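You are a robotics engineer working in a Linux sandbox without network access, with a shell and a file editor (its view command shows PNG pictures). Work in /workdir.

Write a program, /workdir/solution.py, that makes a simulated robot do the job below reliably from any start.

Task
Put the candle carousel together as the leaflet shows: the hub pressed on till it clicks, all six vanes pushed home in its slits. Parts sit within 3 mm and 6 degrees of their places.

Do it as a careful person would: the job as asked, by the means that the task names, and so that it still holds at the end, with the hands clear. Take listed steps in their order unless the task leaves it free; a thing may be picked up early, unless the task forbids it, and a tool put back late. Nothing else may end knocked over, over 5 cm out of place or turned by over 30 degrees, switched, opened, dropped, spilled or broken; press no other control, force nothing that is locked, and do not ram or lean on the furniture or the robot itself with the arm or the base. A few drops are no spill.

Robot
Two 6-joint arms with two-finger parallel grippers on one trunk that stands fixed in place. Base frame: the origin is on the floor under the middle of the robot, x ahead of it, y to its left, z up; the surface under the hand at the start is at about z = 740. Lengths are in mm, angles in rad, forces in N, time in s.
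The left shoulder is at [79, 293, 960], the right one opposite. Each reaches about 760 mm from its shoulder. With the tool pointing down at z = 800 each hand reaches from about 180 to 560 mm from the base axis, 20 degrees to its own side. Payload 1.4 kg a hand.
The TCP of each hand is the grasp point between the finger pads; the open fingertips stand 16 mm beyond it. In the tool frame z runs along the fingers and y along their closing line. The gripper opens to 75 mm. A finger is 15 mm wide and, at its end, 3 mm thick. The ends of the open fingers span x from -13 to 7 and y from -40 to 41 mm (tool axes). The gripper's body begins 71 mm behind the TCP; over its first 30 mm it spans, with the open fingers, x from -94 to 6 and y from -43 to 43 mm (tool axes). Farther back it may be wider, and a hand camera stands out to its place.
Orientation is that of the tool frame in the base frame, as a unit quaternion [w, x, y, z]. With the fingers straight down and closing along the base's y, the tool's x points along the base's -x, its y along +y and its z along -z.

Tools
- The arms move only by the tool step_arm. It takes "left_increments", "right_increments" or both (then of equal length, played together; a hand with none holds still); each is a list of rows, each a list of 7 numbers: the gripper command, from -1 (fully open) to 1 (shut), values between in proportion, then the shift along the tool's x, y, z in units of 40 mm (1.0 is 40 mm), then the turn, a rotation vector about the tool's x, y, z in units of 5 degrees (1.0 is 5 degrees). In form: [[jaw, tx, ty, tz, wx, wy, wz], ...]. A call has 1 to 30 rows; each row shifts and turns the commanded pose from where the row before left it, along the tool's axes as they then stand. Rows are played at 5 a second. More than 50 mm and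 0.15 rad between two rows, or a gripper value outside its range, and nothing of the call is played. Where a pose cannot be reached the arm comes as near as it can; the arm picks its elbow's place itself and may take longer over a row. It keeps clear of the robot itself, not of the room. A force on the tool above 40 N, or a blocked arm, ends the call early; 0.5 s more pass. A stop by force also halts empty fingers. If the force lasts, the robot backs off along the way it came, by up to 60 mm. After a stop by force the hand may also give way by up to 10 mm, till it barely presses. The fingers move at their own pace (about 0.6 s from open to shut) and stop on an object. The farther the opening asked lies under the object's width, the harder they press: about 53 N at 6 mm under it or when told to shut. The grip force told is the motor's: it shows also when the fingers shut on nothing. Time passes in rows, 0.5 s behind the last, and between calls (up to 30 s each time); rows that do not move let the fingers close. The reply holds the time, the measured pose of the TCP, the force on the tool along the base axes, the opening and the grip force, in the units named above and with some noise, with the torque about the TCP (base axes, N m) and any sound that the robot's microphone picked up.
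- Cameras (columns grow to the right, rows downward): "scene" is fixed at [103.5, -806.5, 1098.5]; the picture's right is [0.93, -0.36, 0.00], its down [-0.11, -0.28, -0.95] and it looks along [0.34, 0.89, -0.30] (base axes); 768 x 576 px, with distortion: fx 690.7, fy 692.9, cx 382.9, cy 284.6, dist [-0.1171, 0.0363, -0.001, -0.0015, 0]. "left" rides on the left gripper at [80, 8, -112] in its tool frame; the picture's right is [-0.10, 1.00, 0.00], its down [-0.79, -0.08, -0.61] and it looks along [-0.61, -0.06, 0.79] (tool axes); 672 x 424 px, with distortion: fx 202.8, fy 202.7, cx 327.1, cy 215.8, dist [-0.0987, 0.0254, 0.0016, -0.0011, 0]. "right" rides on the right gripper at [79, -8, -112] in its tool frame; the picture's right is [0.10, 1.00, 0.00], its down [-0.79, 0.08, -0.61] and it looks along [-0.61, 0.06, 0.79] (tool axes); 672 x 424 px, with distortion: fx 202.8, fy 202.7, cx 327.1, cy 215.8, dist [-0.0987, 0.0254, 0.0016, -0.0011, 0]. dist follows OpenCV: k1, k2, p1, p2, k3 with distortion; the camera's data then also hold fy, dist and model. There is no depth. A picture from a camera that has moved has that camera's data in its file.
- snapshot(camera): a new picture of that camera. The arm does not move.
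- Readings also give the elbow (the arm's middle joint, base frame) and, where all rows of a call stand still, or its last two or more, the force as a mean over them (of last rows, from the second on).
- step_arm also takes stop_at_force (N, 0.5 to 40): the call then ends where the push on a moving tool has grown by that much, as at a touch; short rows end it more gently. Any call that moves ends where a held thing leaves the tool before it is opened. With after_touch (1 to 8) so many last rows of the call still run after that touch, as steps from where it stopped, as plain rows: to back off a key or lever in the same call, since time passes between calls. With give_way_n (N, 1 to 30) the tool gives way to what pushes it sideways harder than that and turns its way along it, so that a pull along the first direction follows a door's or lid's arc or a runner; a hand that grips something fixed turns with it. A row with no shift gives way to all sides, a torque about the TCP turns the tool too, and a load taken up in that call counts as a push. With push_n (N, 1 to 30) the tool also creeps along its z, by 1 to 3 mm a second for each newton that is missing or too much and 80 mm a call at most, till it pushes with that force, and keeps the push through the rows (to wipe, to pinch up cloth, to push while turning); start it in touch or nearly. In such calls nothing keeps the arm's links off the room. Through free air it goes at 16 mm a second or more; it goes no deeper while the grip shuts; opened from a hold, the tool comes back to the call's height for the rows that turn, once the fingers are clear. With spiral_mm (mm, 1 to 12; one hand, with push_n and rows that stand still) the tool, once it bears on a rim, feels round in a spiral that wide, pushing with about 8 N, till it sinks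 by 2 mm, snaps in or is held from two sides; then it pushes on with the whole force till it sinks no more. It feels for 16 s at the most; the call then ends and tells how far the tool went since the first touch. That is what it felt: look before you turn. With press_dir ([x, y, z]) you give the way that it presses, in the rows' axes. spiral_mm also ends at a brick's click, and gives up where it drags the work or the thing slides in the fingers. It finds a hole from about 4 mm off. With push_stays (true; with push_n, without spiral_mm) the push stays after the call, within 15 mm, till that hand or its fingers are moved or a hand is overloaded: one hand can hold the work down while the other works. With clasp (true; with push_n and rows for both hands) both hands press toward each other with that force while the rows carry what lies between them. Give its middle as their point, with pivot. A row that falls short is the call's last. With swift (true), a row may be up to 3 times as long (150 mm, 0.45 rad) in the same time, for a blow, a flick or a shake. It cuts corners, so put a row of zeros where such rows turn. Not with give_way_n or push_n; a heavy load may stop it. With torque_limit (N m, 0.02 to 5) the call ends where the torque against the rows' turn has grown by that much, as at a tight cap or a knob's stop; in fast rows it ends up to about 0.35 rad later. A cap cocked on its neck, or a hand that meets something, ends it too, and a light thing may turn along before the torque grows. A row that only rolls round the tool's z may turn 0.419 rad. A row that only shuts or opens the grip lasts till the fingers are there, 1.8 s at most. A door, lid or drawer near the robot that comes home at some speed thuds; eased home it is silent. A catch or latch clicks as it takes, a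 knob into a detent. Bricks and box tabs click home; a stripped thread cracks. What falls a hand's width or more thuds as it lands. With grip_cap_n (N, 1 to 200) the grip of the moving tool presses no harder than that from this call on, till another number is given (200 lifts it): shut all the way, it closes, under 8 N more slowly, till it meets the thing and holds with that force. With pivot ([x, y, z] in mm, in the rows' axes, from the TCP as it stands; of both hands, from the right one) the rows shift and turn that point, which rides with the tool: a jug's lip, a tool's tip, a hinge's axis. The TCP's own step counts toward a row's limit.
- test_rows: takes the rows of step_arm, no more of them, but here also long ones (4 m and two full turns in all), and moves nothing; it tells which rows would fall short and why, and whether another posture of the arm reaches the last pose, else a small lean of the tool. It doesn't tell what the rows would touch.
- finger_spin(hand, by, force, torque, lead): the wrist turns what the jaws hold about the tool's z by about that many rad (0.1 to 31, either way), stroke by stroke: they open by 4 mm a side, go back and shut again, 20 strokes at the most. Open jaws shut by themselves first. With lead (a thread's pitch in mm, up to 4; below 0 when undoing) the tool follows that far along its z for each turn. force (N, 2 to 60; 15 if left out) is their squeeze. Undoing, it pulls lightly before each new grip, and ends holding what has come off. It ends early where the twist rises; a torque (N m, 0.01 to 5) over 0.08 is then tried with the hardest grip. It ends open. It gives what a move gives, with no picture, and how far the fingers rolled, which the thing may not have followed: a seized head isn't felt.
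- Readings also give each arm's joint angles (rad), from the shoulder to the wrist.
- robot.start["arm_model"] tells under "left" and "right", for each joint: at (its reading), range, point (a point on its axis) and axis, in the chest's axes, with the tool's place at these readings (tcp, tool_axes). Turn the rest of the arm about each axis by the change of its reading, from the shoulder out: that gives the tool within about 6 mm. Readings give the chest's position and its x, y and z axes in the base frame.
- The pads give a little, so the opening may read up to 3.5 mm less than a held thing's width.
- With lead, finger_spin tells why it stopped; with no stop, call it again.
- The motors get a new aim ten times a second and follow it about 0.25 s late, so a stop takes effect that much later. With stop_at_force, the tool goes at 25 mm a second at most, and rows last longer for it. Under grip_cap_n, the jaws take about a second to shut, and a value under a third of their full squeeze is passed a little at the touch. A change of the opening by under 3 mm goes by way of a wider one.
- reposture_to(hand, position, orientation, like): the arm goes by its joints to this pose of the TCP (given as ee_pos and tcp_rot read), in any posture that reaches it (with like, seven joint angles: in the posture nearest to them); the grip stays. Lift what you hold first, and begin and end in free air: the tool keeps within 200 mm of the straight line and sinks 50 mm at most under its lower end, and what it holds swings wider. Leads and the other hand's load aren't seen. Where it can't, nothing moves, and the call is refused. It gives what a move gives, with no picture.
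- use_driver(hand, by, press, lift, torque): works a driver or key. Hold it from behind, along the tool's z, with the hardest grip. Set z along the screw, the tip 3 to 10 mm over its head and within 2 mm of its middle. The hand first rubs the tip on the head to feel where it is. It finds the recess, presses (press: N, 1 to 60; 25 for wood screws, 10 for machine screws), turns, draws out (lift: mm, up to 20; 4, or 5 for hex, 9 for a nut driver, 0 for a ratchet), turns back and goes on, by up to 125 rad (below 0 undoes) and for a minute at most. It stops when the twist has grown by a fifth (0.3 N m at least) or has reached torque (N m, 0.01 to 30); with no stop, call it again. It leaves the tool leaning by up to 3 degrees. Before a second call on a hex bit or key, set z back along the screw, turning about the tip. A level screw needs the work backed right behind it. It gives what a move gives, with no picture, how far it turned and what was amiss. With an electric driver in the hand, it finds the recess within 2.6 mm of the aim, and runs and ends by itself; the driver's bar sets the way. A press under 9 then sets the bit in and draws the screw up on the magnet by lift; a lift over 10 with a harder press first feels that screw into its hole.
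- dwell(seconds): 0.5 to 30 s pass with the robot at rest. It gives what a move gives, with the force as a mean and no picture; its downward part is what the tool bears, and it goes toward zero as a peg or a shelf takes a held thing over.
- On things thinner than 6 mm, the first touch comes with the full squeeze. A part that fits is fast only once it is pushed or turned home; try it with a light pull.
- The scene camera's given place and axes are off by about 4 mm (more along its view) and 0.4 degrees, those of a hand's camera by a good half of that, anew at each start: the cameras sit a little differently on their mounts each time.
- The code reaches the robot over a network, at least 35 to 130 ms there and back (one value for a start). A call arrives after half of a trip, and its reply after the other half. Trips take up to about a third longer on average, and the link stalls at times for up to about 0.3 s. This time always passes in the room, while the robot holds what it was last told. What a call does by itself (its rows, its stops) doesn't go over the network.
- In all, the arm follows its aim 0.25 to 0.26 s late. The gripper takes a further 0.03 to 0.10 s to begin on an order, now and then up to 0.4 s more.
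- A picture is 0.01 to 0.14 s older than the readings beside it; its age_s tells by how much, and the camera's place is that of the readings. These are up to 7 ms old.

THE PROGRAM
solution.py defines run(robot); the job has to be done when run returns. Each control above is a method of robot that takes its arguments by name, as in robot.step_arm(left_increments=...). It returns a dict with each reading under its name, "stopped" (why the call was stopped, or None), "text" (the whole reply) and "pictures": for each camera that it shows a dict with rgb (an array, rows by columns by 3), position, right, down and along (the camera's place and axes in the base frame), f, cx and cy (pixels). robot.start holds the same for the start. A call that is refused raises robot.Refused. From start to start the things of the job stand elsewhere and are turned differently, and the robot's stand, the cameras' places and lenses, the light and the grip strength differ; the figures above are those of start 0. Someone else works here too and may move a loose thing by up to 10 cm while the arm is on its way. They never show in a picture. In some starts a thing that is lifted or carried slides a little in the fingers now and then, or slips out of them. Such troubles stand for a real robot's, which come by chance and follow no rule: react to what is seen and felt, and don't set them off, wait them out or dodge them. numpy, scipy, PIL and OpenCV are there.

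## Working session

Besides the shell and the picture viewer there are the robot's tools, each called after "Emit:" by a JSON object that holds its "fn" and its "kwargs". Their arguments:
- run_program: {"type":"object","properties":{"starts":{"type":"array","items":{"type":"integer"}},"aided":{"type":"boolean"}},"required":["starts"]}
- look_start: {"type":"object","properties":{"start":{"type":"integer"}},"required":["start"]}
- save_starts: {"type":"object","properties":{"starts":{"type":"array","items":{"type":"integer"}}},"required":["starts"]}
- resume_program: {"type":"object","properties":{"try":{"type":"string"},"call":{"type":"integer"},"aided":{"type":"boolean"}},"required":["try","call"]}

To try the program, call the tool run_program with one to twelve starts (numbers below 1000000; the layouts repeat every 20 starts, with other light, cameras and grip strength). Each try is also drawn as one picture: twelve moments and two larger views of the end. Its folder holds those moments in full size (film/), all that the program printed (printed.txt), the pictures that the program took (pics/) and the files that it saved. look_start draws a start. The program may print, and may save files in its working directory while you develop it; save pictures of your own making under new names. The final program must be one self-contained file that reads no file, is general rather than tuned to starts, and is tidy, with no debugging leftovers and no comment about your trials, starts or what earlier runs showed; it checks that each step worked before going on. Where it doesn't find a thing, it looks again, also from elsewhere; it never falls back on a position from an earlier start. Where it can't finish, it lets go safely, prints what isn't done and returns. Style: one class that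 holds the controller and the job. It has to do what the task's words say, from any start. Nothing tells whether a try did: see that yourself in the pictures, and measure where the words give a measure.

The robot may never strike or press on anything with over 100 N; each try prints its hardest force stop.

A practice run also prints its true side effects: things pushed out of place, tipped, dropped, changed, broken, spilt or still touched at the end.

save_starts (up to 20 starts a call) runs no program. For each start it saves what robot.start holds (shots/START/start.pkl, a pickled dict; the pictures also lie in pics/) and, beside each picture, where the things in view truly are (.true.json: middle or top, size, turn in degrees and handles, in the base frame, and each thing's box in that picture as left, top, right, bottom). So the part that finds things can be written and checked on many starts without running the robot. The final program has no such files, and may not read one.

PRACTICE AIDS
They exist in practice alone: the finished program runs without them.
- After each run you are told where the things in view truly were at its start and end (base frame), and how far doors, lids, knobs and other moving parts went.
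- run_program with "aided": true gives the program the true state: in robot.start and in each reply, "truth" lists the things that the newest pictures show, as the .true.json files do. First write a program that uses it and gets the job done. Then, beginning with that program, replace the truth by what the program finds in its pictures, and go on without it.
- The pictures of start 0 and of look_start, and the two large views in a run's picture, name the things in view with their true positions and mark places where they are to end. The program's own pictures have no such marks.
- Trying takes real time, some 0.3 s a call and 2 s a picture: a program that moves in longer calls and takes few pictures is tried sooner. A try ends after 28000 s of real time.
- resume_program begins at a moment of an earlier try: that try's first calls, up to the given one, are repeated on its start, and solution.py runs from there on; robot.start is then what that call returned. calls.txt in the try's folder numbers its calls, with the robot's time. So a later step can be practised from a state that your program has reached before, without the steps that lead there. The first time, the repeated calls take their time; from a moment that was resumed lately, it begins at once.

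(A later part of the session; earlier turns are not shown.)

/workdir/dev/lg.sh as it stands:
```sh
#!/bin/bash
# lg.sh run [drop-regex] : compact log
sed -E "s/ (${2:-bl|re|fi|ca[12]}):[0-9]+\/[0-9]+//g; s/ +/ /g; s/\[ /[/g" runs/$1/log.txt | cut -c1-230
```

```bash
cd /workdir; cat /tmp/x1.py; echo ------; cat /tmp/full.py; echo -----; cat dev/resume.py dev/build.py dev/watchdog.py; echo ----; cat dev/hooks.py; ls runs/018_start128 | head -100
```

```text
LIMIT = 2400
def script(c):
    global STAGES, ROWS
    for n in ('vane 1', 'vane 2', 'vane 3'): c.squeeze(n)
    c.assemble('finial'); c.say('  after finial', c.vanes(), c.seen())
    c.inspect(); c.say('  after inspect', c.vanes(), c.seen())
    STAGES = ((-2, 0, None, .5), (-2, 1, None, 1), (-2, 1, -1, 1), (0, 0, -1.5, 1), (5, 0, -1.5, 1)); ROWS = 24
    for n in ('vane 1', 'vane 2', 'vane 3'): c.squeeze(n)
    c.inspect(); c.say('  after inspect', c.vanes(), c.seen())
    c.leave()
------
LIMIT = 5400
def script(c): c.work()
-----
# resume.py ck_file script.py -> dev build that starts from that checkpoint
import sys,zlib,base64,os
s=base64.b64encode(zlib.compress(open(sys.argv[1],'rb').read())).decode()
open('/tmp/state.py','w').write(f"STATE = '{s}'\n"); os.system('python3 /workdir/dev/build.py /tmp/state.py '+' '.join(sys.argv[2:]))
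import glob,sys,os
# build.py [script.py]  -> solution.py ; with a script: dev build with hooks
src=''.join(open(f).read() for f in sorted(glob.glob('/workdir/src/*.py')))
open('/workdir/dev/sol.py','w').write(src)
if len(sys.argv)>1:
    if sys.argv[1]=='lib': sys.exit()
    src+=open('/workdir/dev/watchdog.py').read()+open('/workdir/dev/hooks.py').read()
    for a in sys.argv[1:]: src+='\n'+(open(a).read() if os.path.exists(a) else a)+'\n'
open('/workdir/solution.py','w').write(src)

def _watchdog(seconds):
    import signal, threading, os, sys
    def bell(*_): raise KeyboardInterrupt('watchdog')
    try: signal.signal(signal.SIGALRM, bell); signal.alarm(seconds)
    except Exception as e: print('no alarm', e)
    def kill(): print('watchdog kill', flush=True); os._exit(3)
    t = threading.Timer(seconds + 60, kill); t.daemon = True; t.start()
    def off():
        t.cancel()
        try: signal.alarm(0)
        except Exception: pass
    return off
----


import pickle, time, base64, zlib, traceback, os
np.set_printoptions(precision=1, suppress=True, linewidth=220)
HALF = dict(base=18, spindle=88, arch=74, finial=19, candle=32, vane=41.5, hub=12, block=11, rest=10)
STATE = None; LIMIT = 1500; OVER = True
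def short(n): return n[:2] + (n[-1] if ' ' in n else '')
def six(T): return np.r_[T[:3, 3], np.degrees(rotvec(T[:3, :3]))]
_init = Trouble.__init__
def _told(self, *a):
    _init(self, *a)
    if DEV: DEV[0].say('  TROUBLE', *a)
Trouble.__init__ = _told; DEV = []
class Wrap:
    def __init__(s, robot, dev): s.r, s.d, s.start, s.Refused = robot, dev, robot.start, getattr(robot, 'Refused', Exception)
    def step_arm(s, **k):
        s.d.calls += 1; r = s.r.step_arm(**k)
        notes = [l for l in r['text'].split('\n') if l.split(':')[0] not in r or l.startswith('heard') or 'reach' in l]
        if notes or r['stopped']: s.d.say('   NOTE', r['stopped'] or '', notes)
        return r
    def snapshot(s, **k):
        s.d.calls += 1; r = s.r.snapshot(**k); s.d.truth = r.get('truth') or []; return r
class Dev(Carousel):
    KEEP = ('tree', 'mean', 'cov', 'arms', 'seats', 'clicks', 'calls')
    def __init__(s, robot):
        s.calls = 0; s.truth = []; s.t0 = time.time(); s.logf = open('log.txt', 'w'); s.rec = []; s.pushing = None
        w = Wrap(robot, s); DEV.append(s)
        if STATE:
            st = pickle.loads(zlib.decompress(base64.b64decode(STATE))); now = dict(robot.start); w.start = st.pop('start')
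            super().__init__(w); s.__dict__.update(st); s.now.update({k: v for k, v in now.items() if k != 'pictures'})
            s.now.update(st['now'])
        else: super().__init__(w)
        s.start0 = {k: v for k, v in w.start.items() if k != 'pictures'}
        s.start0['pictures'] = {c: {k: v for k, v in p.items() if k != 'rgb'} for c, p in w.start['pictures'].items()}
    def say(s, *a): print(f"[{s.calls} t{s.now['time_s']:.0f}]", *a, file=s.logf, flush=True)
    def state(s): return {k: v for k, v in s.__dict__.items() if not callable(v) and k not in ('robot', 'forms', 'room', 'logf', 'rec', 't0', 'start0', 'truth', 'now', 'rng')}
    def mark(s, tag):
        st = s.state(); st['start'] = s.start0; st['now'] = {k: v for k, v in s.now.items() if k not in ('pictures', 'truth')}
        pickle.dump(st, open(f'ck_{s.calls:04d}_{tag.replace(" ", "")}.pkl', 'wb')); s.say('=====', tag, f'real {time.time() - s.t0:.0f}')
    def grip(s, name): s.mark('pick ' + name); s.pushing = name; return super().grip(name)
    def insert(s, name): s.mark('place ' + name); s.pushing = name; return super().insert(name)
    def finish(s, name, *a):
        s.mark('finish ' + name); super().finish(name, *a)
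        s.say('  DONE' if s.done[name] else '  NOTDONE', name, six(inv(s.place_of(s.seats[name])) @ s.where(name)), s.tr())
    def swing(s, name, home): r = super().swing(name, home); s.say('  swing', s.tr()); return r
    def squeeze(s, name):
        s.mark('squeeze ' + name); s.pushing = name; s.say('  before', s.vanes()); s.sq = True
        try: super().squeeze(name)
        finally: s.sq = False
        s.say('  after', s.vanes(), '|', s.seen())
    def ease(s, goals, rows):
        super().ease(goals, rows); out = ''
        for side, (T, F) in goals.items():
            d = (s.where(side) - T)[:3, 3]; way = unit((T - s.where('hub'))[:3, 3] * [1, 1, 0])
            out += f" {side[0]}[{d @ way:+.1f} {cross(way, d)[2]:+.1f} {d[2]:+.1f}] z{T[2, 3] - s.where('hub')[2, 3]:.1f}"
        s.say('   sq', s.vanes(), out)
    def vanes(s):
        t = s.now.get('truth') or []; H = [x for x in t if x['name'].endswith('hub')]
        if not H: return ''
        h = H[0]; V = sorted((x for x in t if x['name'].endswith('vane') and x['centre'][2] > 850), key=lambda x: round((x['yaw'] - h['yaw']) / 60) % 6)
        return f"hub{np.array(h['centre']).astype(int)}{h['yaw']:.0f}/{h['tilt']} " + ' '.join(f"{(x['yaw'] - h['yaw'] + 30) % 60 - 30:+.0f}/{np.ptp(x['foot_top_z']):.0f}/{length(np.subtract(x['centre'], h['centre'])[:2]):.0f}" for x in V)
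    def seen(s): return ' '.join(f"{n[-1]}:" + '%.1f/%.1f/%.1f' % tuple(six(inv(s.place_of(s.seats[n])) @ s.where(n))[2:5]) for n in VANES if n in s.seats)
    def inspect(s):
        s.mark('inspect'); super().inspect()
        for n in s.seats: s.say('  insp', n, six(inv(s.place_of(s.seats[n])) @ s.where(n)))
    def recover(s): s.mark('recover'); s.say('  RECOVER', s.tr(True)); return super().recover()
    def tr(s, every=False):
        t = s.now.get('truth') or []; H = [np.array(x['centre']) for x in t if x['name'].endswith('hub')]
        return ' '.join(f"{x['name'].split()[-1][:2]}{np.array(x['centre']).astype(int)}{x['yaw']:.0f}/{x['tilt']}".replace('  ', ' ') + (f"r{length((x['centre'] - H[0])[:2]):.1f}" if H and x['name'].endswith('vane') and x['centre'][2] > 800 else '')
                        for x in t if every or x['name'].split()[-1] in ('hub', 'arch', (s.pushing or ' x').split()[0]) and x['centre'][2] > 790)
    def push(s, name, home, *a):
        s.ps = (name, home); s.trace = []
        try: return super().push(name, home, *a)
        finally: s.ps = None; s.say('  push', ' '.join(s.trace), s.tr() if name in VANES else '')
    def watch(s, name, seat):
        r = super().watch(name, seat); s.say('  watch', name, six(inv(s.place_of(seat)) @ s.where(name)), 'hub', s.where('hub', 'base')[:2, 3] if 'hub' in s.seats else '', s.tr() if name in VANES else ''); return r
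    def bend(s, side, force, point): s.lastF = length(force); return super().bend(side, force, point)
    def drive(s, side, path, load=None):
        a = s.arms[side]; q0 = a.q
        try: return super().drive(side, path, load)
        finally:
            s.rec.append(dict(side=side, q0=q0, path=np.array(path), q=a.q, cmd=a.command, load=load, sag=a.sag.copy(), F=s.now[side + '_contact_force'], call=s.calls))
            if getattr(s, 'ps', None):
                n, home = s.ps; d = (inv(home) @ s.where(n))[:3, 3]
                s.trace.append(f"{d[2]:.1f}/{length(d[:2]):.1f}" + (f'@{s.lastF:.0f}' if s.lastF else ''))
    def steer(s, side, T, within, point=(0, 0, 0), *a):
        c = s.calls; super().steer(side, T, within, point, *a)
        s.say('  steer', s.calls - c, apply(s.where(side), point) - apply(T, point), f'{apart(s.where(side), T)[1]:.1f}deg')
    def travel(s, side, goal, *a):
        super().travel(side, goal, *a); T = s.where(side); z = T[:3, 2]
        s.say('  travel', side, T[:3, 3], f'head {bearing(z):.0f} lean {np.degrees(np.arccos(-z[2])):.0f} leeway {s.leeway(side, s.arms[side].q):.2f}')
    def prepare(s, pic, side): return super().prepare(pic, side) if 'rgb' in pic else None
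    def fit(s, pic, names):
        if pic is None: return {}
        m = super().fit(pic, names); s.match = m; s.first = getattr(s, 'first', None) or m; return m
    def find_part(s, pic, name):
        t = time.time(); r = super().find_part(pic, name); s.say('  find_part', name, r, six(s.where(name) @ inv(kind_of(name).lying[0])) if r else '', f'{time.time() - t:.0f}s'); return r
    def choose_grasp(s, name):
        t = time.time(); g, w = super().choose_grasp(name); G = s.where(name) @ g
        s.say('  grasp', name, g[:3, 3], w, f'lean {np.degrees(np.arccos(-G[2, 2])):.0f} {time.time() - t:.0f}s'); return g, w
    def find(s, pic, name, *a):
        r = super().find(pic, name, *a); s.say('  find', name, r, six(s.where(name)) if r else ''); return r
    def study(s, pic):
        s.first = None; before = s.belief(); r = super().study(pic)
        txt = ' '.join(f"{short(n)}:{k}/{v * 100:.0f}" for n, (k, v) in sorted(s.first.items()) if k >= 12)
        s.say('  look', pic['camera'][0], txt, ' '.join('LOST:' + short(n) for n, v in r.items() if v < MATCH), s.rel())
        pickle.dump(dict(pic={k: v for k, v in pic.items() if k not in ('rgb', 'image', 'shares')}, before=before, after=s.belief(), arms=s.arms, truth=s.truth,
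                         now={k: v for k, v in s.now.items() if k not in ('pictures', 'truth', 'text')}), open(f'lk_{s.calls:04d}.pkl', 'wb'))
        return r
    def rel(s):
        n = s.held('left') or s.held('right') or s.pushing
        if not n or n not in s.known() or 'base' not in s.tree: return ''
        k = n.split()[0]; est = apply(s.where(n, 'base'), [0, 0, HALF[k]]); out = f'| {short(n)} {est}'
        B = [t for t in s.truth if t['name'].endswith('base')]; P = [t for t in s.truth if t['name'].endswith(k)]
        if B and P:
            B = inv(at(*B[0]['centre']) @ rz(B[0]['yaw']) @ at(0, 0, -18))
            if (B @ s.where('base'))[0, 0] < 0: B = rz(180) @ B
            t = min(P, key=lambda t: length(apply(B, t['centre']) - est)); out += f" true{apply(B, t['centre']) - est} tilt{t['tilt']}"
        return out
def run(robot):
    off = _watchdog(LIMIT); c = None
    try: c = Dev(robot); script(c)
    except BaseException as e:
        print(traceback.format_exc()[-700:] if not isinstance(e, Trouble) else f'TROUBLE {e}')
        if c: c.say('EXC', repr(e))
    finally:
        off()
        if c: c.mark('end'); pickle.dump(c.rec, open('rec.pkl', 'wb')); print('calls', c.calls, 'sim', c.now['time_s'], 'real', round(time.time() - c.t0))
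calls.txt
ck_0000_recover.pkl
ck_0004_pickspindle.pkl
ck_0015_placespindle.pkl
ck_0035_finishspindle.pkl
ck_0045_pickarch.pkl
ck_0058_placearch.pkl
ck_0097_finisharch.pkl
ck_0105_pickcandle1.pkl
ck_0124_placecandle1.pkl
ck_0141_finishcandle1.pkl
ck_0152_pickcandle2.pkl
ck_0164_placecandle2.pkl
ck_0192_finishcandle2.pkl
ck_0198_pickhub.pkl
ck_0201_recover.pkl
ck_0206_pickhub.pkl
ck_0224_placehub.pkl
ck_0250_finishhub.pkl
ck_0261_pickvane1.pkl
ck_0273_placevane1.pkl
ck_0290_finishvane1.pkl
ck_0300_pickvane2.pkl
ck_0311_placevane2.pkl
ck_0332_finishvane2.pkl
ck_0343_pickvane3.pkl
ck_0355_placevane3.pkl
ck_0372_finishvane3.pkl
ck_0382_pickvane4.pkl
ck_0394_placevane4.pkl
ck_0411_finishvane4.pkl
ck_0424_pickvane5.pkl
ck_0435_placevane5.pkl
ck_0454_finishvane5.pkl
ck_0465_pickvane6.pkl
ck_0476_placevane6.pkl
ck_0489_finishvane6.pkl
ck_0499_squeezevane1.pkl
ck_0527_squeezevane2.pkl
ck_0555_squeezevane3.pkl
ck_0577_pickfinial.pkl
ck_0589_placefinial.pkl
ck_0613_finishfinial.pkl
ck_0619_inspect.pkl
ck_0633_end.pkl
film.png
lk_0002.pkl
lk_0004.pkl
lk_0007.pkl
lk_0009.pkl
lk_0015.pkl
lk_0017.pkl
lk_0019.pkl
lk_0021.pkl
lk_0022.pkl
lk_0034.pkl
lk_0035.pkl
lk_0044.pkl
lk_0045.pkl
lk_0048.pkl
lk_0050.pkl
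lk_0058.pkl
lk_0060.pkl
lk_0063.pkl
lk_0066.pkl
lk_0067.pkl
lk_0096.pkl
lk_0097.pkl
lk_0104.pkl
lk_0105.pkl
lk_0108.pkl
lk_0113.pkl
lk_0124.pkl
lk_0127.pkl
lk_0130.pkl
lk_0132.pkl
lk_0133.pkl
lk_0140.pkl
lk_0141.pkl
lk_0151.pkl
lk_0152.pkl
lk_0155.pkl
lk_0158.pkl
lk_0164.pkl
lk_0166.pkl
lk_0169.pkl
lk_0171.pkl
lk_0172.pkl
lk_0191.pkl
lk_0192.pkl
lk_0197.pkl
lk_0198.pkl
lk_0201.pkl
lk_0204.pkl
lk_0206.pkl
lk_0208.pkl
lk_0210.pkl
lk_0213.pkl
lk_0215.pkl
lk_0224.pkl
```

```bash
cd /workdir; cp -r src /tmp/src_019a; python3 dev/resume.py runs/018_start128/ck_0499_squeezevane1.pkl /tmp/x1.py; python3 -c "import ast;ast.parse(open('solution.py').read())"; ls -la solution.py
```

```text
-rw-r--r-- 1 agent agent 273996 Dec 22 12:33 solution.py
```

Emit:
{"fn": "resume_program", "kwargs": {"try": "018_start128", "call": 499, "aided": true}}

```text
start 128: the program ran to its end; ended at 843 s after 3 calls; force stops 0; side effects: none; picture: runs/019_start128/film.png
truly, at the start (base frame, mm): carousel base middle [402.0, 20.0, 758.0], turned -102.0 degrees; tree spindle middle [434.0, 331.0, 834.0], turned -70.0 degrees; carousel arch middle [522.0, 321.0, 824.0], turned -70.0 degrees; finial middle [371.0, 208.0, 773.0], turned -70.0 degrees; small candle middle [333.0, 317.0, 780.0], turned -70.0 degrees; small candle middle [352.0, 263.0, 780.0], turned -70.0 degrees; carousel vane middle [391.0, -172.0, 762.0], turned -110.0 degrees; carousel vane middle [348.0, -272.0, 762.0], turned -113.0 degrees; carousel vane middle [449.0, -196.0, 762.0], turned -112.0 degrees; carousel vane middle [410.0, -297.0, 762.0], turned -109.0 degrees; carousel vane middle [507.0, -219.0, 762.0], turned -114.0 degrees; carousel vane middle [468.0, -320.0, 762.0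], turned -111.0 degrees; slotted hub middle [450.0, 242.0, 774.0], turned -70.0 degrees; carousel parts block middle [433.0, 289.0, 751.0], turned -70.0 degrees; vane rest middle [428.0, -248.0, 750.0], turned -112.0 degrees; candle carousel leaflet middle [735.0, -2.0, 873.0], turned -83.0 degrees
truly, at the end (base frame, mm): carousel base middle [402.0, 20.0, 758.0], turned -102.0 degrees; tree spindle middle [403.0, 20.0, 835.0], turned -117.0 degrees; carousel arch middle [402.0, 20.0, 824.0], turned -102.0 degrees; finial middle [371.0, 208.0, 773.0], turned -70.0 degrees; small candle middle [340.0, 34.0, 794.0], turned -66.0 degrees; small candle middle [623.0, -49.0, 747.0], turned 150.0 degrees; carousel vane middle [512.0, -35.0, 742.0], turned -169.0 degrees; carousel vane middle [481.0, -42.0, 758.0], turned -35.0 degrees; carousel vane middle [442.0, 4.0, 767.0], turned -111.0 degrees; carousel vane middle [492.0, -46.0, 758.0], turned -42.0 degrees; carousel vane middle [447.0, 19.0, 775.0], turned -114.0 degrees; carousel vane middle [394.0, -95.0, 758.0], turned 67.0 degrees; slotted hub middle [475.0, 289.0, 786.0], turned -129.0 degrees; carousel parts block middle [433.0, 289.0, 751.0], turned -70.0 degrees; vane rest middle [428.0, -249.0, 750.0], turned -112.0 degrees; candle carousel leaflet middle [735.0, -2.0, 873.0], turned -83.0 degrees
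TROUBLE the hub is not where it was
calls 502 sim 842.5 real 9
```

View /workdir/runs/019_start128/film.png

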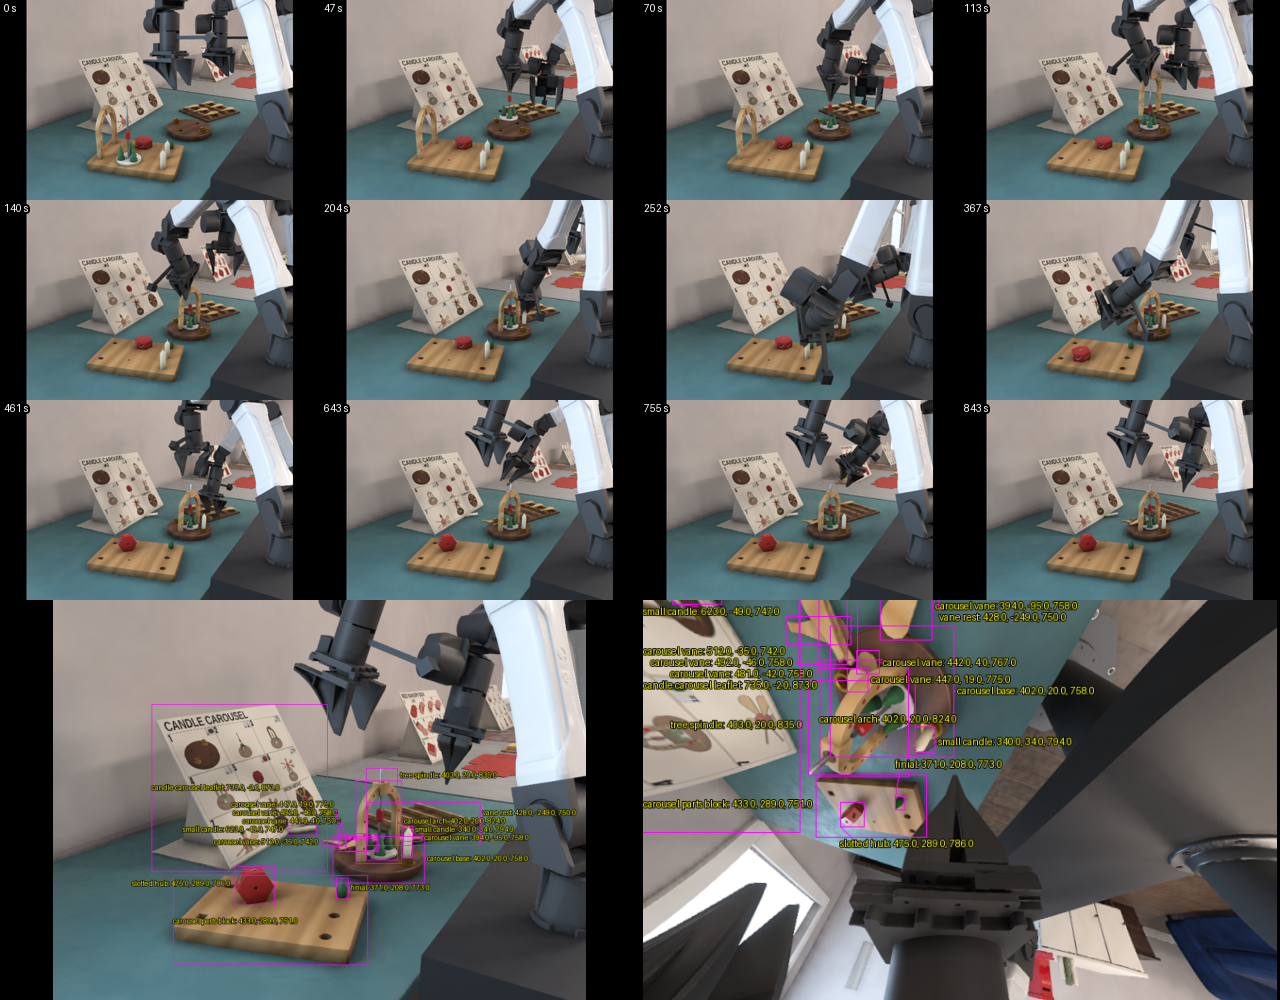

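```bash
cd /workdir; cat runs/019_start128/log.txt | cut -c1-250; grep -n "find_part\|RECOVER" runs/018_start128/log.txt | cut -c1-700; sed -n '195,228p' runs/018_start128/calls.txt | cut -c1-160; head -5 runs/019_start128/calls.txt | cut -c1-200; wc -l runs/019_start128/calls.txt
```

```text
[499 t837] ===== squeeze vane 1 real 0
[499 t837]   before hub[475 289 786]-129/90 
[501 t842]   travel right [290.4  -6.4 921.5] head 57 lean 14 leeway 0.65
[502 t842]   look r ar:158/84 ba:165/77 bl:44/85 ca1:22/84 fi:15/91 hu:94/24 sp:126/54 va1:41/57 va3:18/15 va4:31/20 va5:59/36 va6:62/7 LOST:va5 LOST:va4 LOST:hu LOST:va3 LOST:va6 | va1 [-21.7  49.8 179.3] true[  30.   -94.1 -144.3] tilt163
[502 t842]   TROUBLE the hub is not where it was
[502 t842] EXC Trouble('the hub is not where it was')
[502 t842] ===== end real 9
2:[0 t0]   RECOVER ba[402 20 758]-102/0 sp[434 331 834]-70/0 ar[522 321 824]-70/0 fi[371 208 773]-70/0 ca[333 317 780]-70/0 ca[352 263 780]-70/0 va[ 391 -172 762]-110/0 va[ 348 -272 762]-113/0 va[ 449 -196 762]-112/0 va[ 410 -297 762]-109/0 va[ 507 -219 762]-114/0 va[ 468 -320 762]-111/0 hu[450 242 774]-70/0 bl[433 289 751]-70/0 re[ 428 -248 750]-112/0 le[735 -2 873]-83/0
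121:[201 t333]   RECOVER ba[402 20 758]-102/0 sp[402 20 835]-118/0 ar[402 20 824]-102/0 fi[371 208 773]-70/0 ca[340 34 794]-67/0 ca[465  6 794]-143/0 va[ 391 -172 762]-110/0 va[ 348 -272 762]-113/0 va[ 449 -196 762]-112/0 va[ 410 -297 762]-109/0 va[ 507 -219 762]-114/0 va[ 468 -320 762]-111/0 hu[461 334 774]-56/0 bl[433 289 751]-70/0 le[735 -2 873]-83/0 re[ 428 -248 750]-112/0
124:[204 t339]   find_part hub True [465.9 335.7 760.1  -0.9  -1.    2.2] 6s
195 320.8 s step_arm
196 323.1 s step_arm
197 323.2 s snapshot
198 323.9 s snapshot
199 327.0 s step_arm
200 332.9 s step_arm
201 333.0 s snapshot
202 335.8 s step_arm
203 338.9 s step_arm
204 339.0 s snapshot
205 350.3 s step_arm
206 350.4 s snapshot
207 357.7 s step_arm
208 357.8 s snapshot
209 365.8 s step_arm
210 365.9 s snapshot
211 368.9 s step_arm
212 373.7 s step_arm
213 373.8 s snapshot
214 376.0 s step_arm
215 376.1 s snapshot
216 378.1 s step_arm
217 379.1 s step_arm
218 380.1 s step_arm
219 381.2 s step_arm
220 382.0 s step_arm
221 383.4 s step_arm
222 385.6 s step_arm
223 386.8 s step_arm
224 386.9 s snapshot
225 394.3 s step_arm
226 395.5 s step_arm
227 396.7 s step_arm
228 397.9 s step_arm
1 3.9 s step_arm
2 4.0 s snapshot
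3 13.1 s step_arm
4 13.2 s snapshot
5 20.4 s step_arm
502 runs/019_start128/calls.txt
```

```bash
cd /workdir; cat src/4_state.py
```

```text
class Carousel:
    """The controller and the job."""

    def __init__(self, robot):
        self.robot, self.now, self.rng = robot, dict(robot.start), np.random.default_rng(0)
        self.forms = {name: shape(pieces, grain) for shapes, grain in ((kit_shapes(), 5), (robot_shapes(), 8))
                      for name, pieces in shapes.items()}
        self.room = [placed(shape(pieces, 300), np.eye(4), name) for name, pieces in room_shapes().items()]
        self.tree, self.mean, self.cov = {}, np.zeros(6 * len(FRAMES)), np.zeros((6 * len(FRAMES),) * 2)
        self.arms, self.seats, self.origins = {}, {}, {}
        self.done, self.missed, self.clicked = dict.fromkeys(PARTS, False), set(), False
        for side in SIDES:
            self.add_arm(side)
        for name, (holder, *point) in HOMES.items():
            kind = kind_of(name)
            self.hang(name, holder, at(*point) @ kind.stored, kind.play, inv(kind.stored))

    def add_arm(self, side):
        """An arm truly stands at its readings plus unknown joint offsets, shifted so as to be right mid-table."""
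        links = arm_links(self.now['arm_model'][side], np.array([0, 0, 960.]))
        self.arms[side] = SimpleNamespace(links=links, q=links.rest, command=links.rest, sag=np.zeros(6),
                                          jaw=-1., stopped_at=0)
        self.hang(side + ' shift', None, np.eye(4), (4, 4, 4, 0, 0, 0))
        self.hang(side + ' joints', side + ' shift', None, np.zeros(6))
        self.hang(side, side + ' joints', np.eye(4), WANDER)
        self.hang(side + ' camera', side, inv(links.tool) @ camera_pose(self.now['pictures'][side]),
                  (2, 2, 2, .25, .25, .25))
        _, points, axes = forward(links, links.rest)
        effect = np.zeros((len(self.mean), 6))
        effect[SPAN[side + ' joints']] = np.eye(6)
        effect[SPAN[side + ' shift']][:3] = -cross(axes, links.tool[:3, 3] - [0, 0, 80] - points).T
        self.cov += effect * np.radians([.7, 1, 1.2, 4, 3, 2]) ** 2 @ effect.T

    # The tree of frames and its filter

    def hang(self, name, parent, local, spread, about=np.eye(4)):
        """Makes a frame the child of another, with a fresh uncertainty."""
        self.tree[name] = parent, local
        self.mean[SPAN[name]] = self.cov[SPAN[name]] = self.cov[:, SPAN[name]] = 0
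        self.doubt(name, spread, about)

    def doubt(self, name, spread, about=np.eye(4)):
        """Adds to a frame's uncertainty: shifts along and turns about the axes of a pose in that frame."""
        effect = twists(about) * UNITS * spread
        self.cov[SPAN[name], SPAN[name]] += effect @ effect.T

    def rock(self, scale):
        """The arch and the rotor lean together, most easily across the arch; the rotor turns and its vanes have play."""
        effect = np.zeros((len(self.mean), 2))
        for name in ('spindle', 'arch'):
            effect[SPAN[name]] = twists(self.where('base', name) @ at(0, 0, 10))[:, 3:5] * np.radians([1.2, .7])
        self.cov += scale ** 2 * effect @ effect.T
        self.doubt('spindle', scale * np.array([.1, .1, .3, .3, .3, 3]))
        self.doubt('arch', scale * np.array([.2, .2, .7, .3, .3, .2]))
        for name in VANES:
            if self.tree[name][0] == 'hub':
                self.doubt(name, scale * np.array([.1, .1, .3, 2.5, 1.5, 2]), at(0, 0, 6))

    def loosen(self, name, scale=1):
        """Allows for the ways in which a thing can have moved unseen."""
        parent = self.tree[name][0]
        if parent in SIDES:
            self.doubt(name, scale * SLIDING, self.where(parent, name))
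        elif name in HOLDERS:
            self.doubt(name, scale * np.array([4, 4, 0, 0, 0, 3]))
        elif self.arched() and parent in ('base', 'spindle') and name in ('spindle', 'arch', 'hub'):
            self.rock(scale)
        else:
            self.doubt(name, scale * np.array([1.3, 1.3, 1.3, 2, 2, 2]))

    def arched(self):
        return self.tree['arch'][0] == self.tree['spindle'][0] == 'base'

    def settle(self, spin=0):
        """The loose arch and the rotor in it fall back nearly upright when nothing pushes them."""
        if self.arched():
            heading = bearing(self.where('spindle', 'base')[:3, 0]) + spin
            self.hang('spindle', 'base', pose(self.seats['spindle'][1][:3, 3]) @ rz(heading), (.2, .2, 0, 0, 0, 0))
            self.hang('arch', *self.seats['arch'], (.2, .2, 0, 0, 0, .2))
            self.rock(1)

    def belief(self):
        return dict(self.tree), self.mean.copy(), self.cov.copy()

    def revert(self, belief):
        self.tree, self.mean, self.cov = dict(belief[0]), belief[1].copy(), belief[2].copy()

    def lineage(self, name):
        """A frame and those it rides on; a holder that is not yet found ends the list without a None."""
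        return [name] + self.lineage(self.tree[name][0]) if name in self.tree else [name]

    def known(self):
        return [name for name in [*HOLDERS, *PARTS] if self.lineage(name)[-1] is None]

    def riders(self, frame):
        return [name for name in self.known() if frame in self.lineage(name)]

    def error(self, name):
        x = self.mean[SPAN[name]]
        return pose(x[:3], turn(x[3:]))

    def chain(self, name):
        """A frame's pose, and the twist that each number of the state gives it."""
        if name is None:
            return np.eye(4), np.zeros((6, len(self.mean)))
        (parent, local), span = self.tree[name], SPAN[name]
        T, effect = self.chain(parent)
        if local is None:
            arm = self.arms[name.split()[0]]
            tool, points, axes = forward(arm.links, arm.q + self.mean[span])
            effect[:, span] = np.c_[cross(apply(T, points), axes), axes].T
            return T @ tool, effect
        effect[:, span] = twists(T @ local @ pose(self.mean[span][:3]))
        return T @ local @ self.error(name), effect

    def where(self, name, frame=None):
        return inv(self.chain(frame)[0]) @ self.chain(name)[0]

    def limbs(self, side, q, opening):
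        """The bodies of an arm at given readings."""
        flange, points, axes = forward(self.arms[side].links, q + self.mean[SPAN[side + ' joints']])
        shift = self.error(side + ' shift')
        tool = shift @ flange @ self.error(side)
        poses = dict(finger=tool @ at(0, opening / 2, 0), thumb=tool @ at(0, -opening / 2, 0), palm=tool, lens=tool)
        for i, name in ((3, 'wrist'), (2, 'forearm'), (1, 'upper')):
            along = unit(points[i + 1] - points[i])
            poses[name] = shift @ pose(points[i], np.transpose([cross(axes[i], along), axes[i], along]))
        balls = dict(palm=guard(self.arms[side].links, q))
        return [placed(self.forms[name], T, side if i < 2 else side + ' arm', balls.get(name))
                for i, (name, T) in enumerate(poses.items())]

    def body(self, name, T):
        return placed(self.forms[name.split()[0]], T, name)

    def bodies(self):
        arms = [limb for side in SIDES for limb in self.limbs(side, self.arms[side].q, self.now[side + '_opening'])]
        return [self.body(name, self.where(name)) for name in self.known()] + self.room + arms

    def read_joints(self, side, q):
        """Takes new readings; what was learnt of the tool's small error fades as it moves away."""
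        arm, span = self.arms[side], SPAN[side]
        distance, angle = apart(forward(arm.links, arm.q)[0], forward(arm.links, q)[0])
        keep = np.exp(-(distance + 2.5 * angle) / 400)
        self.mean[span] *= keep
        self.cov[span] *= keep
        self.cov[:, span] *= keep
        self.doubt(side, WANDER * np.sqrt(1 - keep ** 2))
        arm.q = q

    # Seeing

    def snap(self, side):
        pic, arm = self.robot.snapshot(camera=side)['pictures'][side], self.arms[side]
        q = inverse(arm.links, camera_pose(pic) @ inv(self.tree[side + ' camera'][1]), arm.q)
        self.read_joints(side, arm.q if q is None else q)
        return self.prepare(pic, side)

    @staticmethod
    def prepare(pic, side):
        image = cv2.GaussianBlur(pic['rgb'].astype(np.float32), (0, 0), .6)
        return {**pic, 'camera': side + ' camera', 'image': image, 'shares': classify(image)}

    def image_motion(self, pic, frames, X):
        """How points that ride on frames move in a picture with each number of the state."""
        camera, own = self.chain(pic['camera'])
        Q = apply(inv(camera), X)
        slope = np.stack([project(pic, Q + 1e-3 * e) - project(pic, Q) for e in np.eye(3)], -1) @ camera[:3, :3].T * 1e3
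        slope = np.concatenate([slope, cross(X[:, None], slope)], -1)
        motion = np.zeros((len(X), 2, len(self.mean)))
        for name in set(frames):
            motion[frames == name] = slope[frames == name] @ (self.chain(name)[1] - own)
        return motion

    def edges(self, pic, names):
        """The named frames' edges in a picture, but for those in the deep shade between nearly shut fingers."""
        bodies = self.bodies()
        edge = outline(pic, self.where(pic['camera']), bodies, [i for i, b in enumerate(bodies) if b.frame in names])
        for side in SIDES:
            if self.held(side) and self.now[side + '_opening'] < 25:
                shaded = (np.abs(apply(inv(self.where(side)), edge.X) - [-15, 0, -30]) < [30, 12, 33]).all(1)
                edge = SimpleNamespace(**{key: values[~shaded | (edge.frame == side)] for key, values in vars(edge).items()})
        edge.motion = self.image_motion(pic, edge.frame, edge.X)
        edge.slope = np.einsum('nk,nks->ns', edge.normal, edge.motion)
        edge.doubt = np.sqrt(np.abs(((edge.slope @ self.cov) * edge.slope).sum(1)))
        return edge

    def fit(self, pic, names):
        """Corrects the state by the named frames' edges. Tells for each how many points show and how they match."""
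        prior, edge, identity = self.mean.copy(), self.edges(pic, names), np.eye(len(self.mean))
        if len(edge.X) >= 10 and np.percentile(edge.doubt, 85) > 2.5:
            values, vectors = np.linalg.eigh(self.cov)
            root = vectors * np.sqrt(values.clip(0))
            moves = edge.motion.reshape(-1, len(prior)) @ root
            modes = root @ np.linalg.eigh(moves.T @ moves)[1][:, -7:]
            self.mean += modes @ coarse_match(pic['shares'], edge, edge.motion @ modes, self.rng)
            edge = self.edges(pic, names)
        for last, scales in enumerate(((1, .8, .6, .5, .4), (.35, .25, .15, 0))):
            edge = self.edges(pic, names) if last else edge
            if len(edge.X) < 10:
                self.mean = prior
                return {}
            gates, start = np.minimum(1.3 * edge.doubt, 3), self.mean.copy()
            offsets, weights = steps_across(pic['image'], edge, np.ceil(2.5 * max(1, scales[0] * gates.max())))
            _, which, counts = np.unique(edge.frame, return_inverse=True, return_counts=True)
            for scale in scales:
                gate, shift = np.maximum(scale * gates, .7), edge.slope @ (self.mean - start)
                odds = weights * np.exp(-.5 * ((offsets - shift[:, None]) / gate[:, None]) ** 2)
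                seen = (odds * offsets).sum(1) / (odds.sum(1) + 1e-12)
                match = odds.sum(1) / (odds.sum(1) + .05)
                weighted = edge.slope.T * (match / (2 * gate ** 2 * (1 + counts[which] / 100)))
                after = np.linalg.solve(identity + self.cov @ weighted @ edge.slope, self.cov)
                self.mean = prior + after @ weighted @ (seen + edge.slope @ (start - prior))
        self.cov = (after + after.T) / 2
        telling = edge.sides[:, 0] != edge.sides[:, 1]
        return {name: ((telling & (edge.frame == name)).sum(), match[telling & (edge.frame == name)].mean())
                for name in set(edge.frame[telling])}

    @staticmethod
    def quality(matches):
        counts, scores = np.array([*matches.values(), (20, 0)]).T
        return counts @ scores / counts.sum()

    def study(self, pic):
        """Learns from a picture. Tells how well each thing that should show in it matches."""
        before = self.belief()
        matches = self.fit(pic, self.known())
        if self.quality(matches) < MATCH:
            first = self.belief()
            self.revert(before)
            self.doubt(pic['camera'].split()[0], 6 * WANDER)
            wider, again = self.belief(), self.fit(pic, self.known())
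            if self.quality(again) > self.quality(matches) + .2:
                before, matches = wider, again
            else:
                self.revert(first)
        scores = {name: score for name, (count, score) in matches.items() if count >= 15}
        if min(scores.values(), default=1) < MATCH:
            self.revert(before)
            self.fit(pic, [name for name in self.known() if scores.get(name, 1) >= MATCH])
        return scores

    def look(self, side, *needed):
        """Looks with a hand's camera. A needed thing that matches badly is sought close by."""
        pic = self.snap(side)
        scores = self.study(pic)
        for name in needed:
            if scores.get(name, 1) < MATCH + .1:
                before = self.belief()
                self.loosen(name, 3)
                riders = self.riders('spindle' if self.tree[name][0] == 'spindle' else name)
                score = self.fit(pic, riders).get(name, (0, 0))[1]
                if score > max(scores[name] + .2, MATCH + .1):
                    scores[name] = score
                else:
                    self.revert(before)
                if scores[name] < MATCH - .1 and name != self.held(OPPOSITE[side]):
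                    self.done[name] = False
                    self.missed.add(name)
                    raise Trouble(f'the {name} is not where it was')
        return scores

    def find(self, pic, name):
        """Searches a whole picture for a holder with all that it carries."""
        before, best = self.belief(), (.65, None)
        self.hang(name, None, at(0, 0, TABLE_TOP), np.zeros(6))
        group, eye = [self.body(rider, self.where(rider)) for rider in self.riders(name)], np.array([0, 0, 9000.])
        size = np.abs(group[0].form.skin).max(0) + 14
        rays = unit(np.c_[self.rng.uniform(-size, size, (6000, 3))[:, :2], np.full(6000, TABLE_TOP)] - eye)
        hit = cast(group, eye, rays)
        materials = np.where(hit.body < 0, TABLE, hit.material)
        probes = eye + rays * np.minimum(hit.depth, (TABLE_TOP - eye[2]) / rays[:, 2])[:, None]
        some = np.concatenate([np.flatnonzero(materials == m)[:int(1.5 * (materials == m).sum() ** .5)]
                               for m in set(materials)])
        x, y, heading = scan(pic, self.where(pic['camera']), pic['shares'], probes[some], materials[some], self.rng)[0]
        for flip in (0, 90, 180, 270):
            self.revert(before)
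            self.hang(name, None, at(x, y, TABLE_TOP) @ rz(heading + flip), (100, 100, 0, 0, 0, 30))
            corners = apply(self.where(name), box(-60, 60, -60, 60, 20, 20))
            pins = self.image_motion(pic, np.array([name] * 8), corners).reshape(16, -1)
            self.cov -= self.cov @ pins.T @ np.linalg.solve(pins @ self.cov @ pins.T + 150 * np.eye(16), pins @ self.cov)
            best = max(best, (self.quality(self.fit(pic, self.riders(name))), self.belief()), key=lambda b: b[0])
        self.revert(best[1] or before)
        return best[1] is not None

    def find_part(self, pic, name):
        """Searches a picture for a part that has fallen: a patch of its colour where the known things have none."""
        kind, camera, before, best = kind_of(name), self.where(pic['camera']), self.belief(), (.68, None)
        self.hang(name, 'astray', np.eye(4), np.zeros(6))
        shares, rays = pic['shares'][kind.colour, ::2, ::2], sight_lines(pic, 2) @ camera[:3, :3].T
        hit = cast(self.bodies(), camera[:3, 3], rays)
        points, astray = camera[:3, 3] + rays * hit.depth[:, None], self.belief()
        explained = cv2.dilate(np.isin(hit.material, (kind.colour, HAND)).reshape(shares.shape).astype(np.uint8), None)
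        near = (np.abs(points - [420, 0, 755]) < [220, 560, 25]).all(1).reshape(shares.shape)
        patches = cv2.connectedComponents(((shares > .5) & near & (explained == 0)).astype(np.uint8))[1].ravel()
        areas = np.bincount(patches, (patches > 0) * (2 * hit.depth / pic['f']) ** 2)
        for patch, lying, heading in product(np.argsort(-areas)[:3], kind.lying, range(0, 360, 30)):
            if areas[patch] > 60:
                self.revert(astray)
                spot = np.median(points[patches == patch], 0)
                self.hang(name, None, at(*spot) @ rz(heading) @ lying, (9, 9, 3, 4, 4, 12), inv(lying))
                count, score = self.fit(pic, [name]).get(name, (0, 0))
                best = max(best, (score * count / (count + 3), self.belief()), key=lambda b: b[0])
        self.revert(best[1] or before)
        return best[1] is not None

    def find_heading(self, pic):
        """Searches a picture for the way in which the rotor has turned."""
        before, best = self.belief(), (0, self.belief())
        for spin in range(0, 360, 20):
            self.revert(before)
            self.settle(spin)
            self.doubt('spindle', (0, 0, 0, 0, 0, 7))
            merit = self.quality(self.fit(pic, self.riders('spindle'))) + .03 * np.cos(np.radians(spin))
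            best = max(best, (merit, self.belief()), key=lambda b: b[0])
        self.revert(best[1])
```

```bash
cd /workdir
cat dev/lr.sh; grep -n TROUBLE runs/018_*/log.txt | cut -c1-160; echo; n=$(grep -n "cannot reach" runs/018_start124/log.txt | head -1 | cut -d: -f1); sed -n "$((n-22)),$((n+14))p" runs/018_start124/log.txt | sed -E 's/ (ar|ba|bl|ca1|ca2|re|sp|fi):[0-9]+\/[0-9]+//g' | cut -c1-230
```

```text
#!/bin/bash
# lr.sh run from to [drop] : log lines in a call range
dev/lg.sh $1 "${4:-bl|re|fi|ca[12]|le|ri|ba|ar|sp}" | awk -v a=$2 -v b=$3 '{split($1,x,"["); if (x[2]+0>=a && x[2]+0<=b) print}' | cut -c1-${W:-170}
runs/018_start124/log.txt:177:[348 t565]   TROUBLE the right hand cannot reach that far
runs/018_start126/log.txt:327:[545 t827]   TROUBLE test drop
runs/018_start127/log.txt:127:[241 t374]   TROUBLE the hub is not where it was
runs/018_start128/log.txt:119:[201 t333]   TROUBLE the hub is not where it was
runs/018_start129/log.txt:125:[198 t349]   TROUBLE the left arm was stopped: stopped in row 13 (left hand): the held thing left the tool; the commanded pose is 
runs/018_start129/log.txt:335:[485 t863]   TROUBLE test drop
runs/018_start133/log.txt:220:[393 t598]   TROUBLE the right arm was stopped: out of reach
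runs/018_start135/log.txt:338:[640 t954]   TROUBLE test drop
runs/018_start135/log.txt:347:[649 t978]   TROUBLE the vane 6 is not where it was
runs/018_start135/log.txt:357:[659 t1007]   TROUBLE the vane 6 is not where it was
runs/018_start135/log.txt:365:[664 t1028]   TROUBLE the vane 6 is not where it was
runs/018_start135/log.txt:373:[669 t1050]   TROUBLE the vane 6 is not where it was
runs/018_start135/log.txt:381:[674 t1070]   TROUBLE the vane 6 is not where it was

[295 t508]   travel left [ 497.   170.5 1013.5] head -30 lean 20 leeway 0.15
[296 t508]   look l hu:102/80 va1:38/83 va5:16/91 va6:13/90  | va1 [ 53.5 -60.6 179.8] true[ 0.5  0.6 -0.8] tilt35
[305 t519]   steer 9 [ 1.4  0.6 -1.1] 0.2deg
[306 t519]   look r hu:90/78 va1:59/78 va2:48/91 va3:42/86  | va1 [ 50.  -48.2 181.4] true[ 0.   1.2 -0.4] tilt35
[307 t519]   look l hu:105/84 va1:30/71 va5:12/88 va6:13/90  | va1 [ 50.  -48.2 181.5] true[ 0.   1.2 -0.5] tilt35
[309 t523]   steer 2 [0.  0.6 0.1] 0.3deg
[313 t527]   push 11.6/0.6 9.1/0.6 5.9/0.8 4.3/0.3 ar[446 81 824]90/3 va[403 40 923]-134/34r64.5 hu[452 82 923]-145/3
[314 t527]   look r hu:80/77 va1:57/79 va2:39/90 va3:37/87  | va1 [ 40.3 -39.5 183.4] true[-0.3  0.5 -0.4] tilt34
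[315 t527]   look l hu:101/89 va1:20/67  | va1 [ 40.1 -39.4 183.2] true[-0.1  0.4 -0.2] tilt34
[315 t527]   watch vane 1 [-0.4 -1.3 12.4 -7.   8.6  1.7] hub [-1.9  9.5] ar[446 81 824]90/3 va[403 40 923]-134/34r64.5 hu[452 82 923]-145/3
[317 t532]   steer 1 [-0.1  0.5  0.4] 0.7deg
[318 t532]   look r hu:80/76 va1:59/84 va2:45/90 va3:40/85 va6:17/88  | va1 [ 41.  -57.3 183.6] true[-0.   0.3 -0.6] tilt34
[319 t532]   look l hu:103/82 va5:14/72 va6:13/90  | va1 [ 40.8 -57.4 183.6] true[ 0.2  0.4 -0.6] tilt34
[325 t540]   steer 6 [-0.4 -0.6 -0.8] 0.3deg
[329 t545]   push 12.5/1.2 9.3/1.4 6.0/2.5 3.9/1.5 ar[446 81 825]90/3 va[398 45 925]-138/34r65.5 hu[452 82 923]-143/4
[330 t545]   look r hu:67/80 va1:57/81 va2:39/90 va3:37/90  | va1 [ 35.1 -43.9 184.5] true[-0.1 -0.1  0.5] tilt34
[331 t545]   look l hu:101/89 va1:22/77  | va1 [ 34.9 -43.8 184.5] true[ 0.1 -0.2  0.5] tilt34
[331 t545]   watch vane 1 [-3.6 -4.7 12.8 -1.7  4.7  1.6] hub [-2.3  9.6] ar[446 81 825]90/3 va[398 45 925]-138/34r65.5 hu[452 82 923]-143/4
[333 t550]   steer 1 [0.7 0.4 0.6] 0.7deg
[334 t550]   look r hu:83/76 va1:60/85 va2:47/90 va3:39/86 va6:16/90  | va1 [ 44.1 -54.5 183.9] true[ 0.9 -0.5  0.1] tilt33
[335 t550]   look l hu:101/88 va2:14/90 va5:15/78 va6:13/89  | va1 [ 43.9 -54.2 183.8] true[ 0.1 -0.8  0.2] tilt33
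[343 t560]   steer 8 [ 0.1 -0.7 -1.2] 0.3deg
[348 t565]   TROUBLE the right hand cannot reach that far
[348 t565]   push 12.1/1.4 10.9/0.5 9.9/0.6 10.0/0.7 4.8/2.1@2 ar[446 82 825]90/3 va[402 49 925]-143/32r60.2 hu[451 84 923]-147/3
[349 t567] ===== recover real 1122
[349 t567]   RECOVER ba[442 80 758]-90/0 sp[441 77 835]-143/2 ar[441 78 826]91/2 fi[319 248 773]-96/0 ca[378 80 794]145/0 ca[506 81 794]-144/0 va[392 37 924]-143/33r60.0 va[ 344 -187 762]-101/0 va[426 -92 762]-100/0 va[ 409 -199 7
[350 t572]   travel right [ 270.4 -341.2 1029.2] head -1 lean 15 leeway 0.20
[351 t576]   travel left [ 350.5  210.1 1019.4] head -16 lean 18 leeway 0.36
[352 t576]   look l hu:56/82 va2:19/90 va3:16/90 va4:15/90 va5:14/90 va6:14/91  | va1 [ 428.2 -151.2  283.7] true[-3.2  0.2  2.3] tilt0
[352 t576] ===== place vane 1 real 1137
[353 t582]   travel right [452.7 -22.5 928.6] head 35 lean 36 leeway 0.92
[354 t582]   look r hu:84/71 va1:50/89 va2:61/92 va3:50/93  | va1 [ 89.6  10.9 184.9] true[0.4 0.1 0.1] tilt33
[355 t591]   travel left [ 310.8  151.2 1024. ] head 15 lean 65 leeway 0.51
[356 t591]   look l hu:83/81 va1:31/83  | va1 [ 90.7  10.8 185.6] true[-0.7  0.2 -0.6] tilt33
[357 t594]   steer 1 [-1.  -0.9  0.2] 0.4deg
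[358 t594]   look r hu:83/78 va1:59/88 va2:47/92 va3:39/92  | va1 [ 71.5  10.3 182.8] true[-0.5  0.7  0.2] tilt34
[359 t594]   look l hu:88/82 va1:28/79  | va1 [ 71.9  10.3 183.1] true[-0.9  0.7 -0.1] tilt34
```

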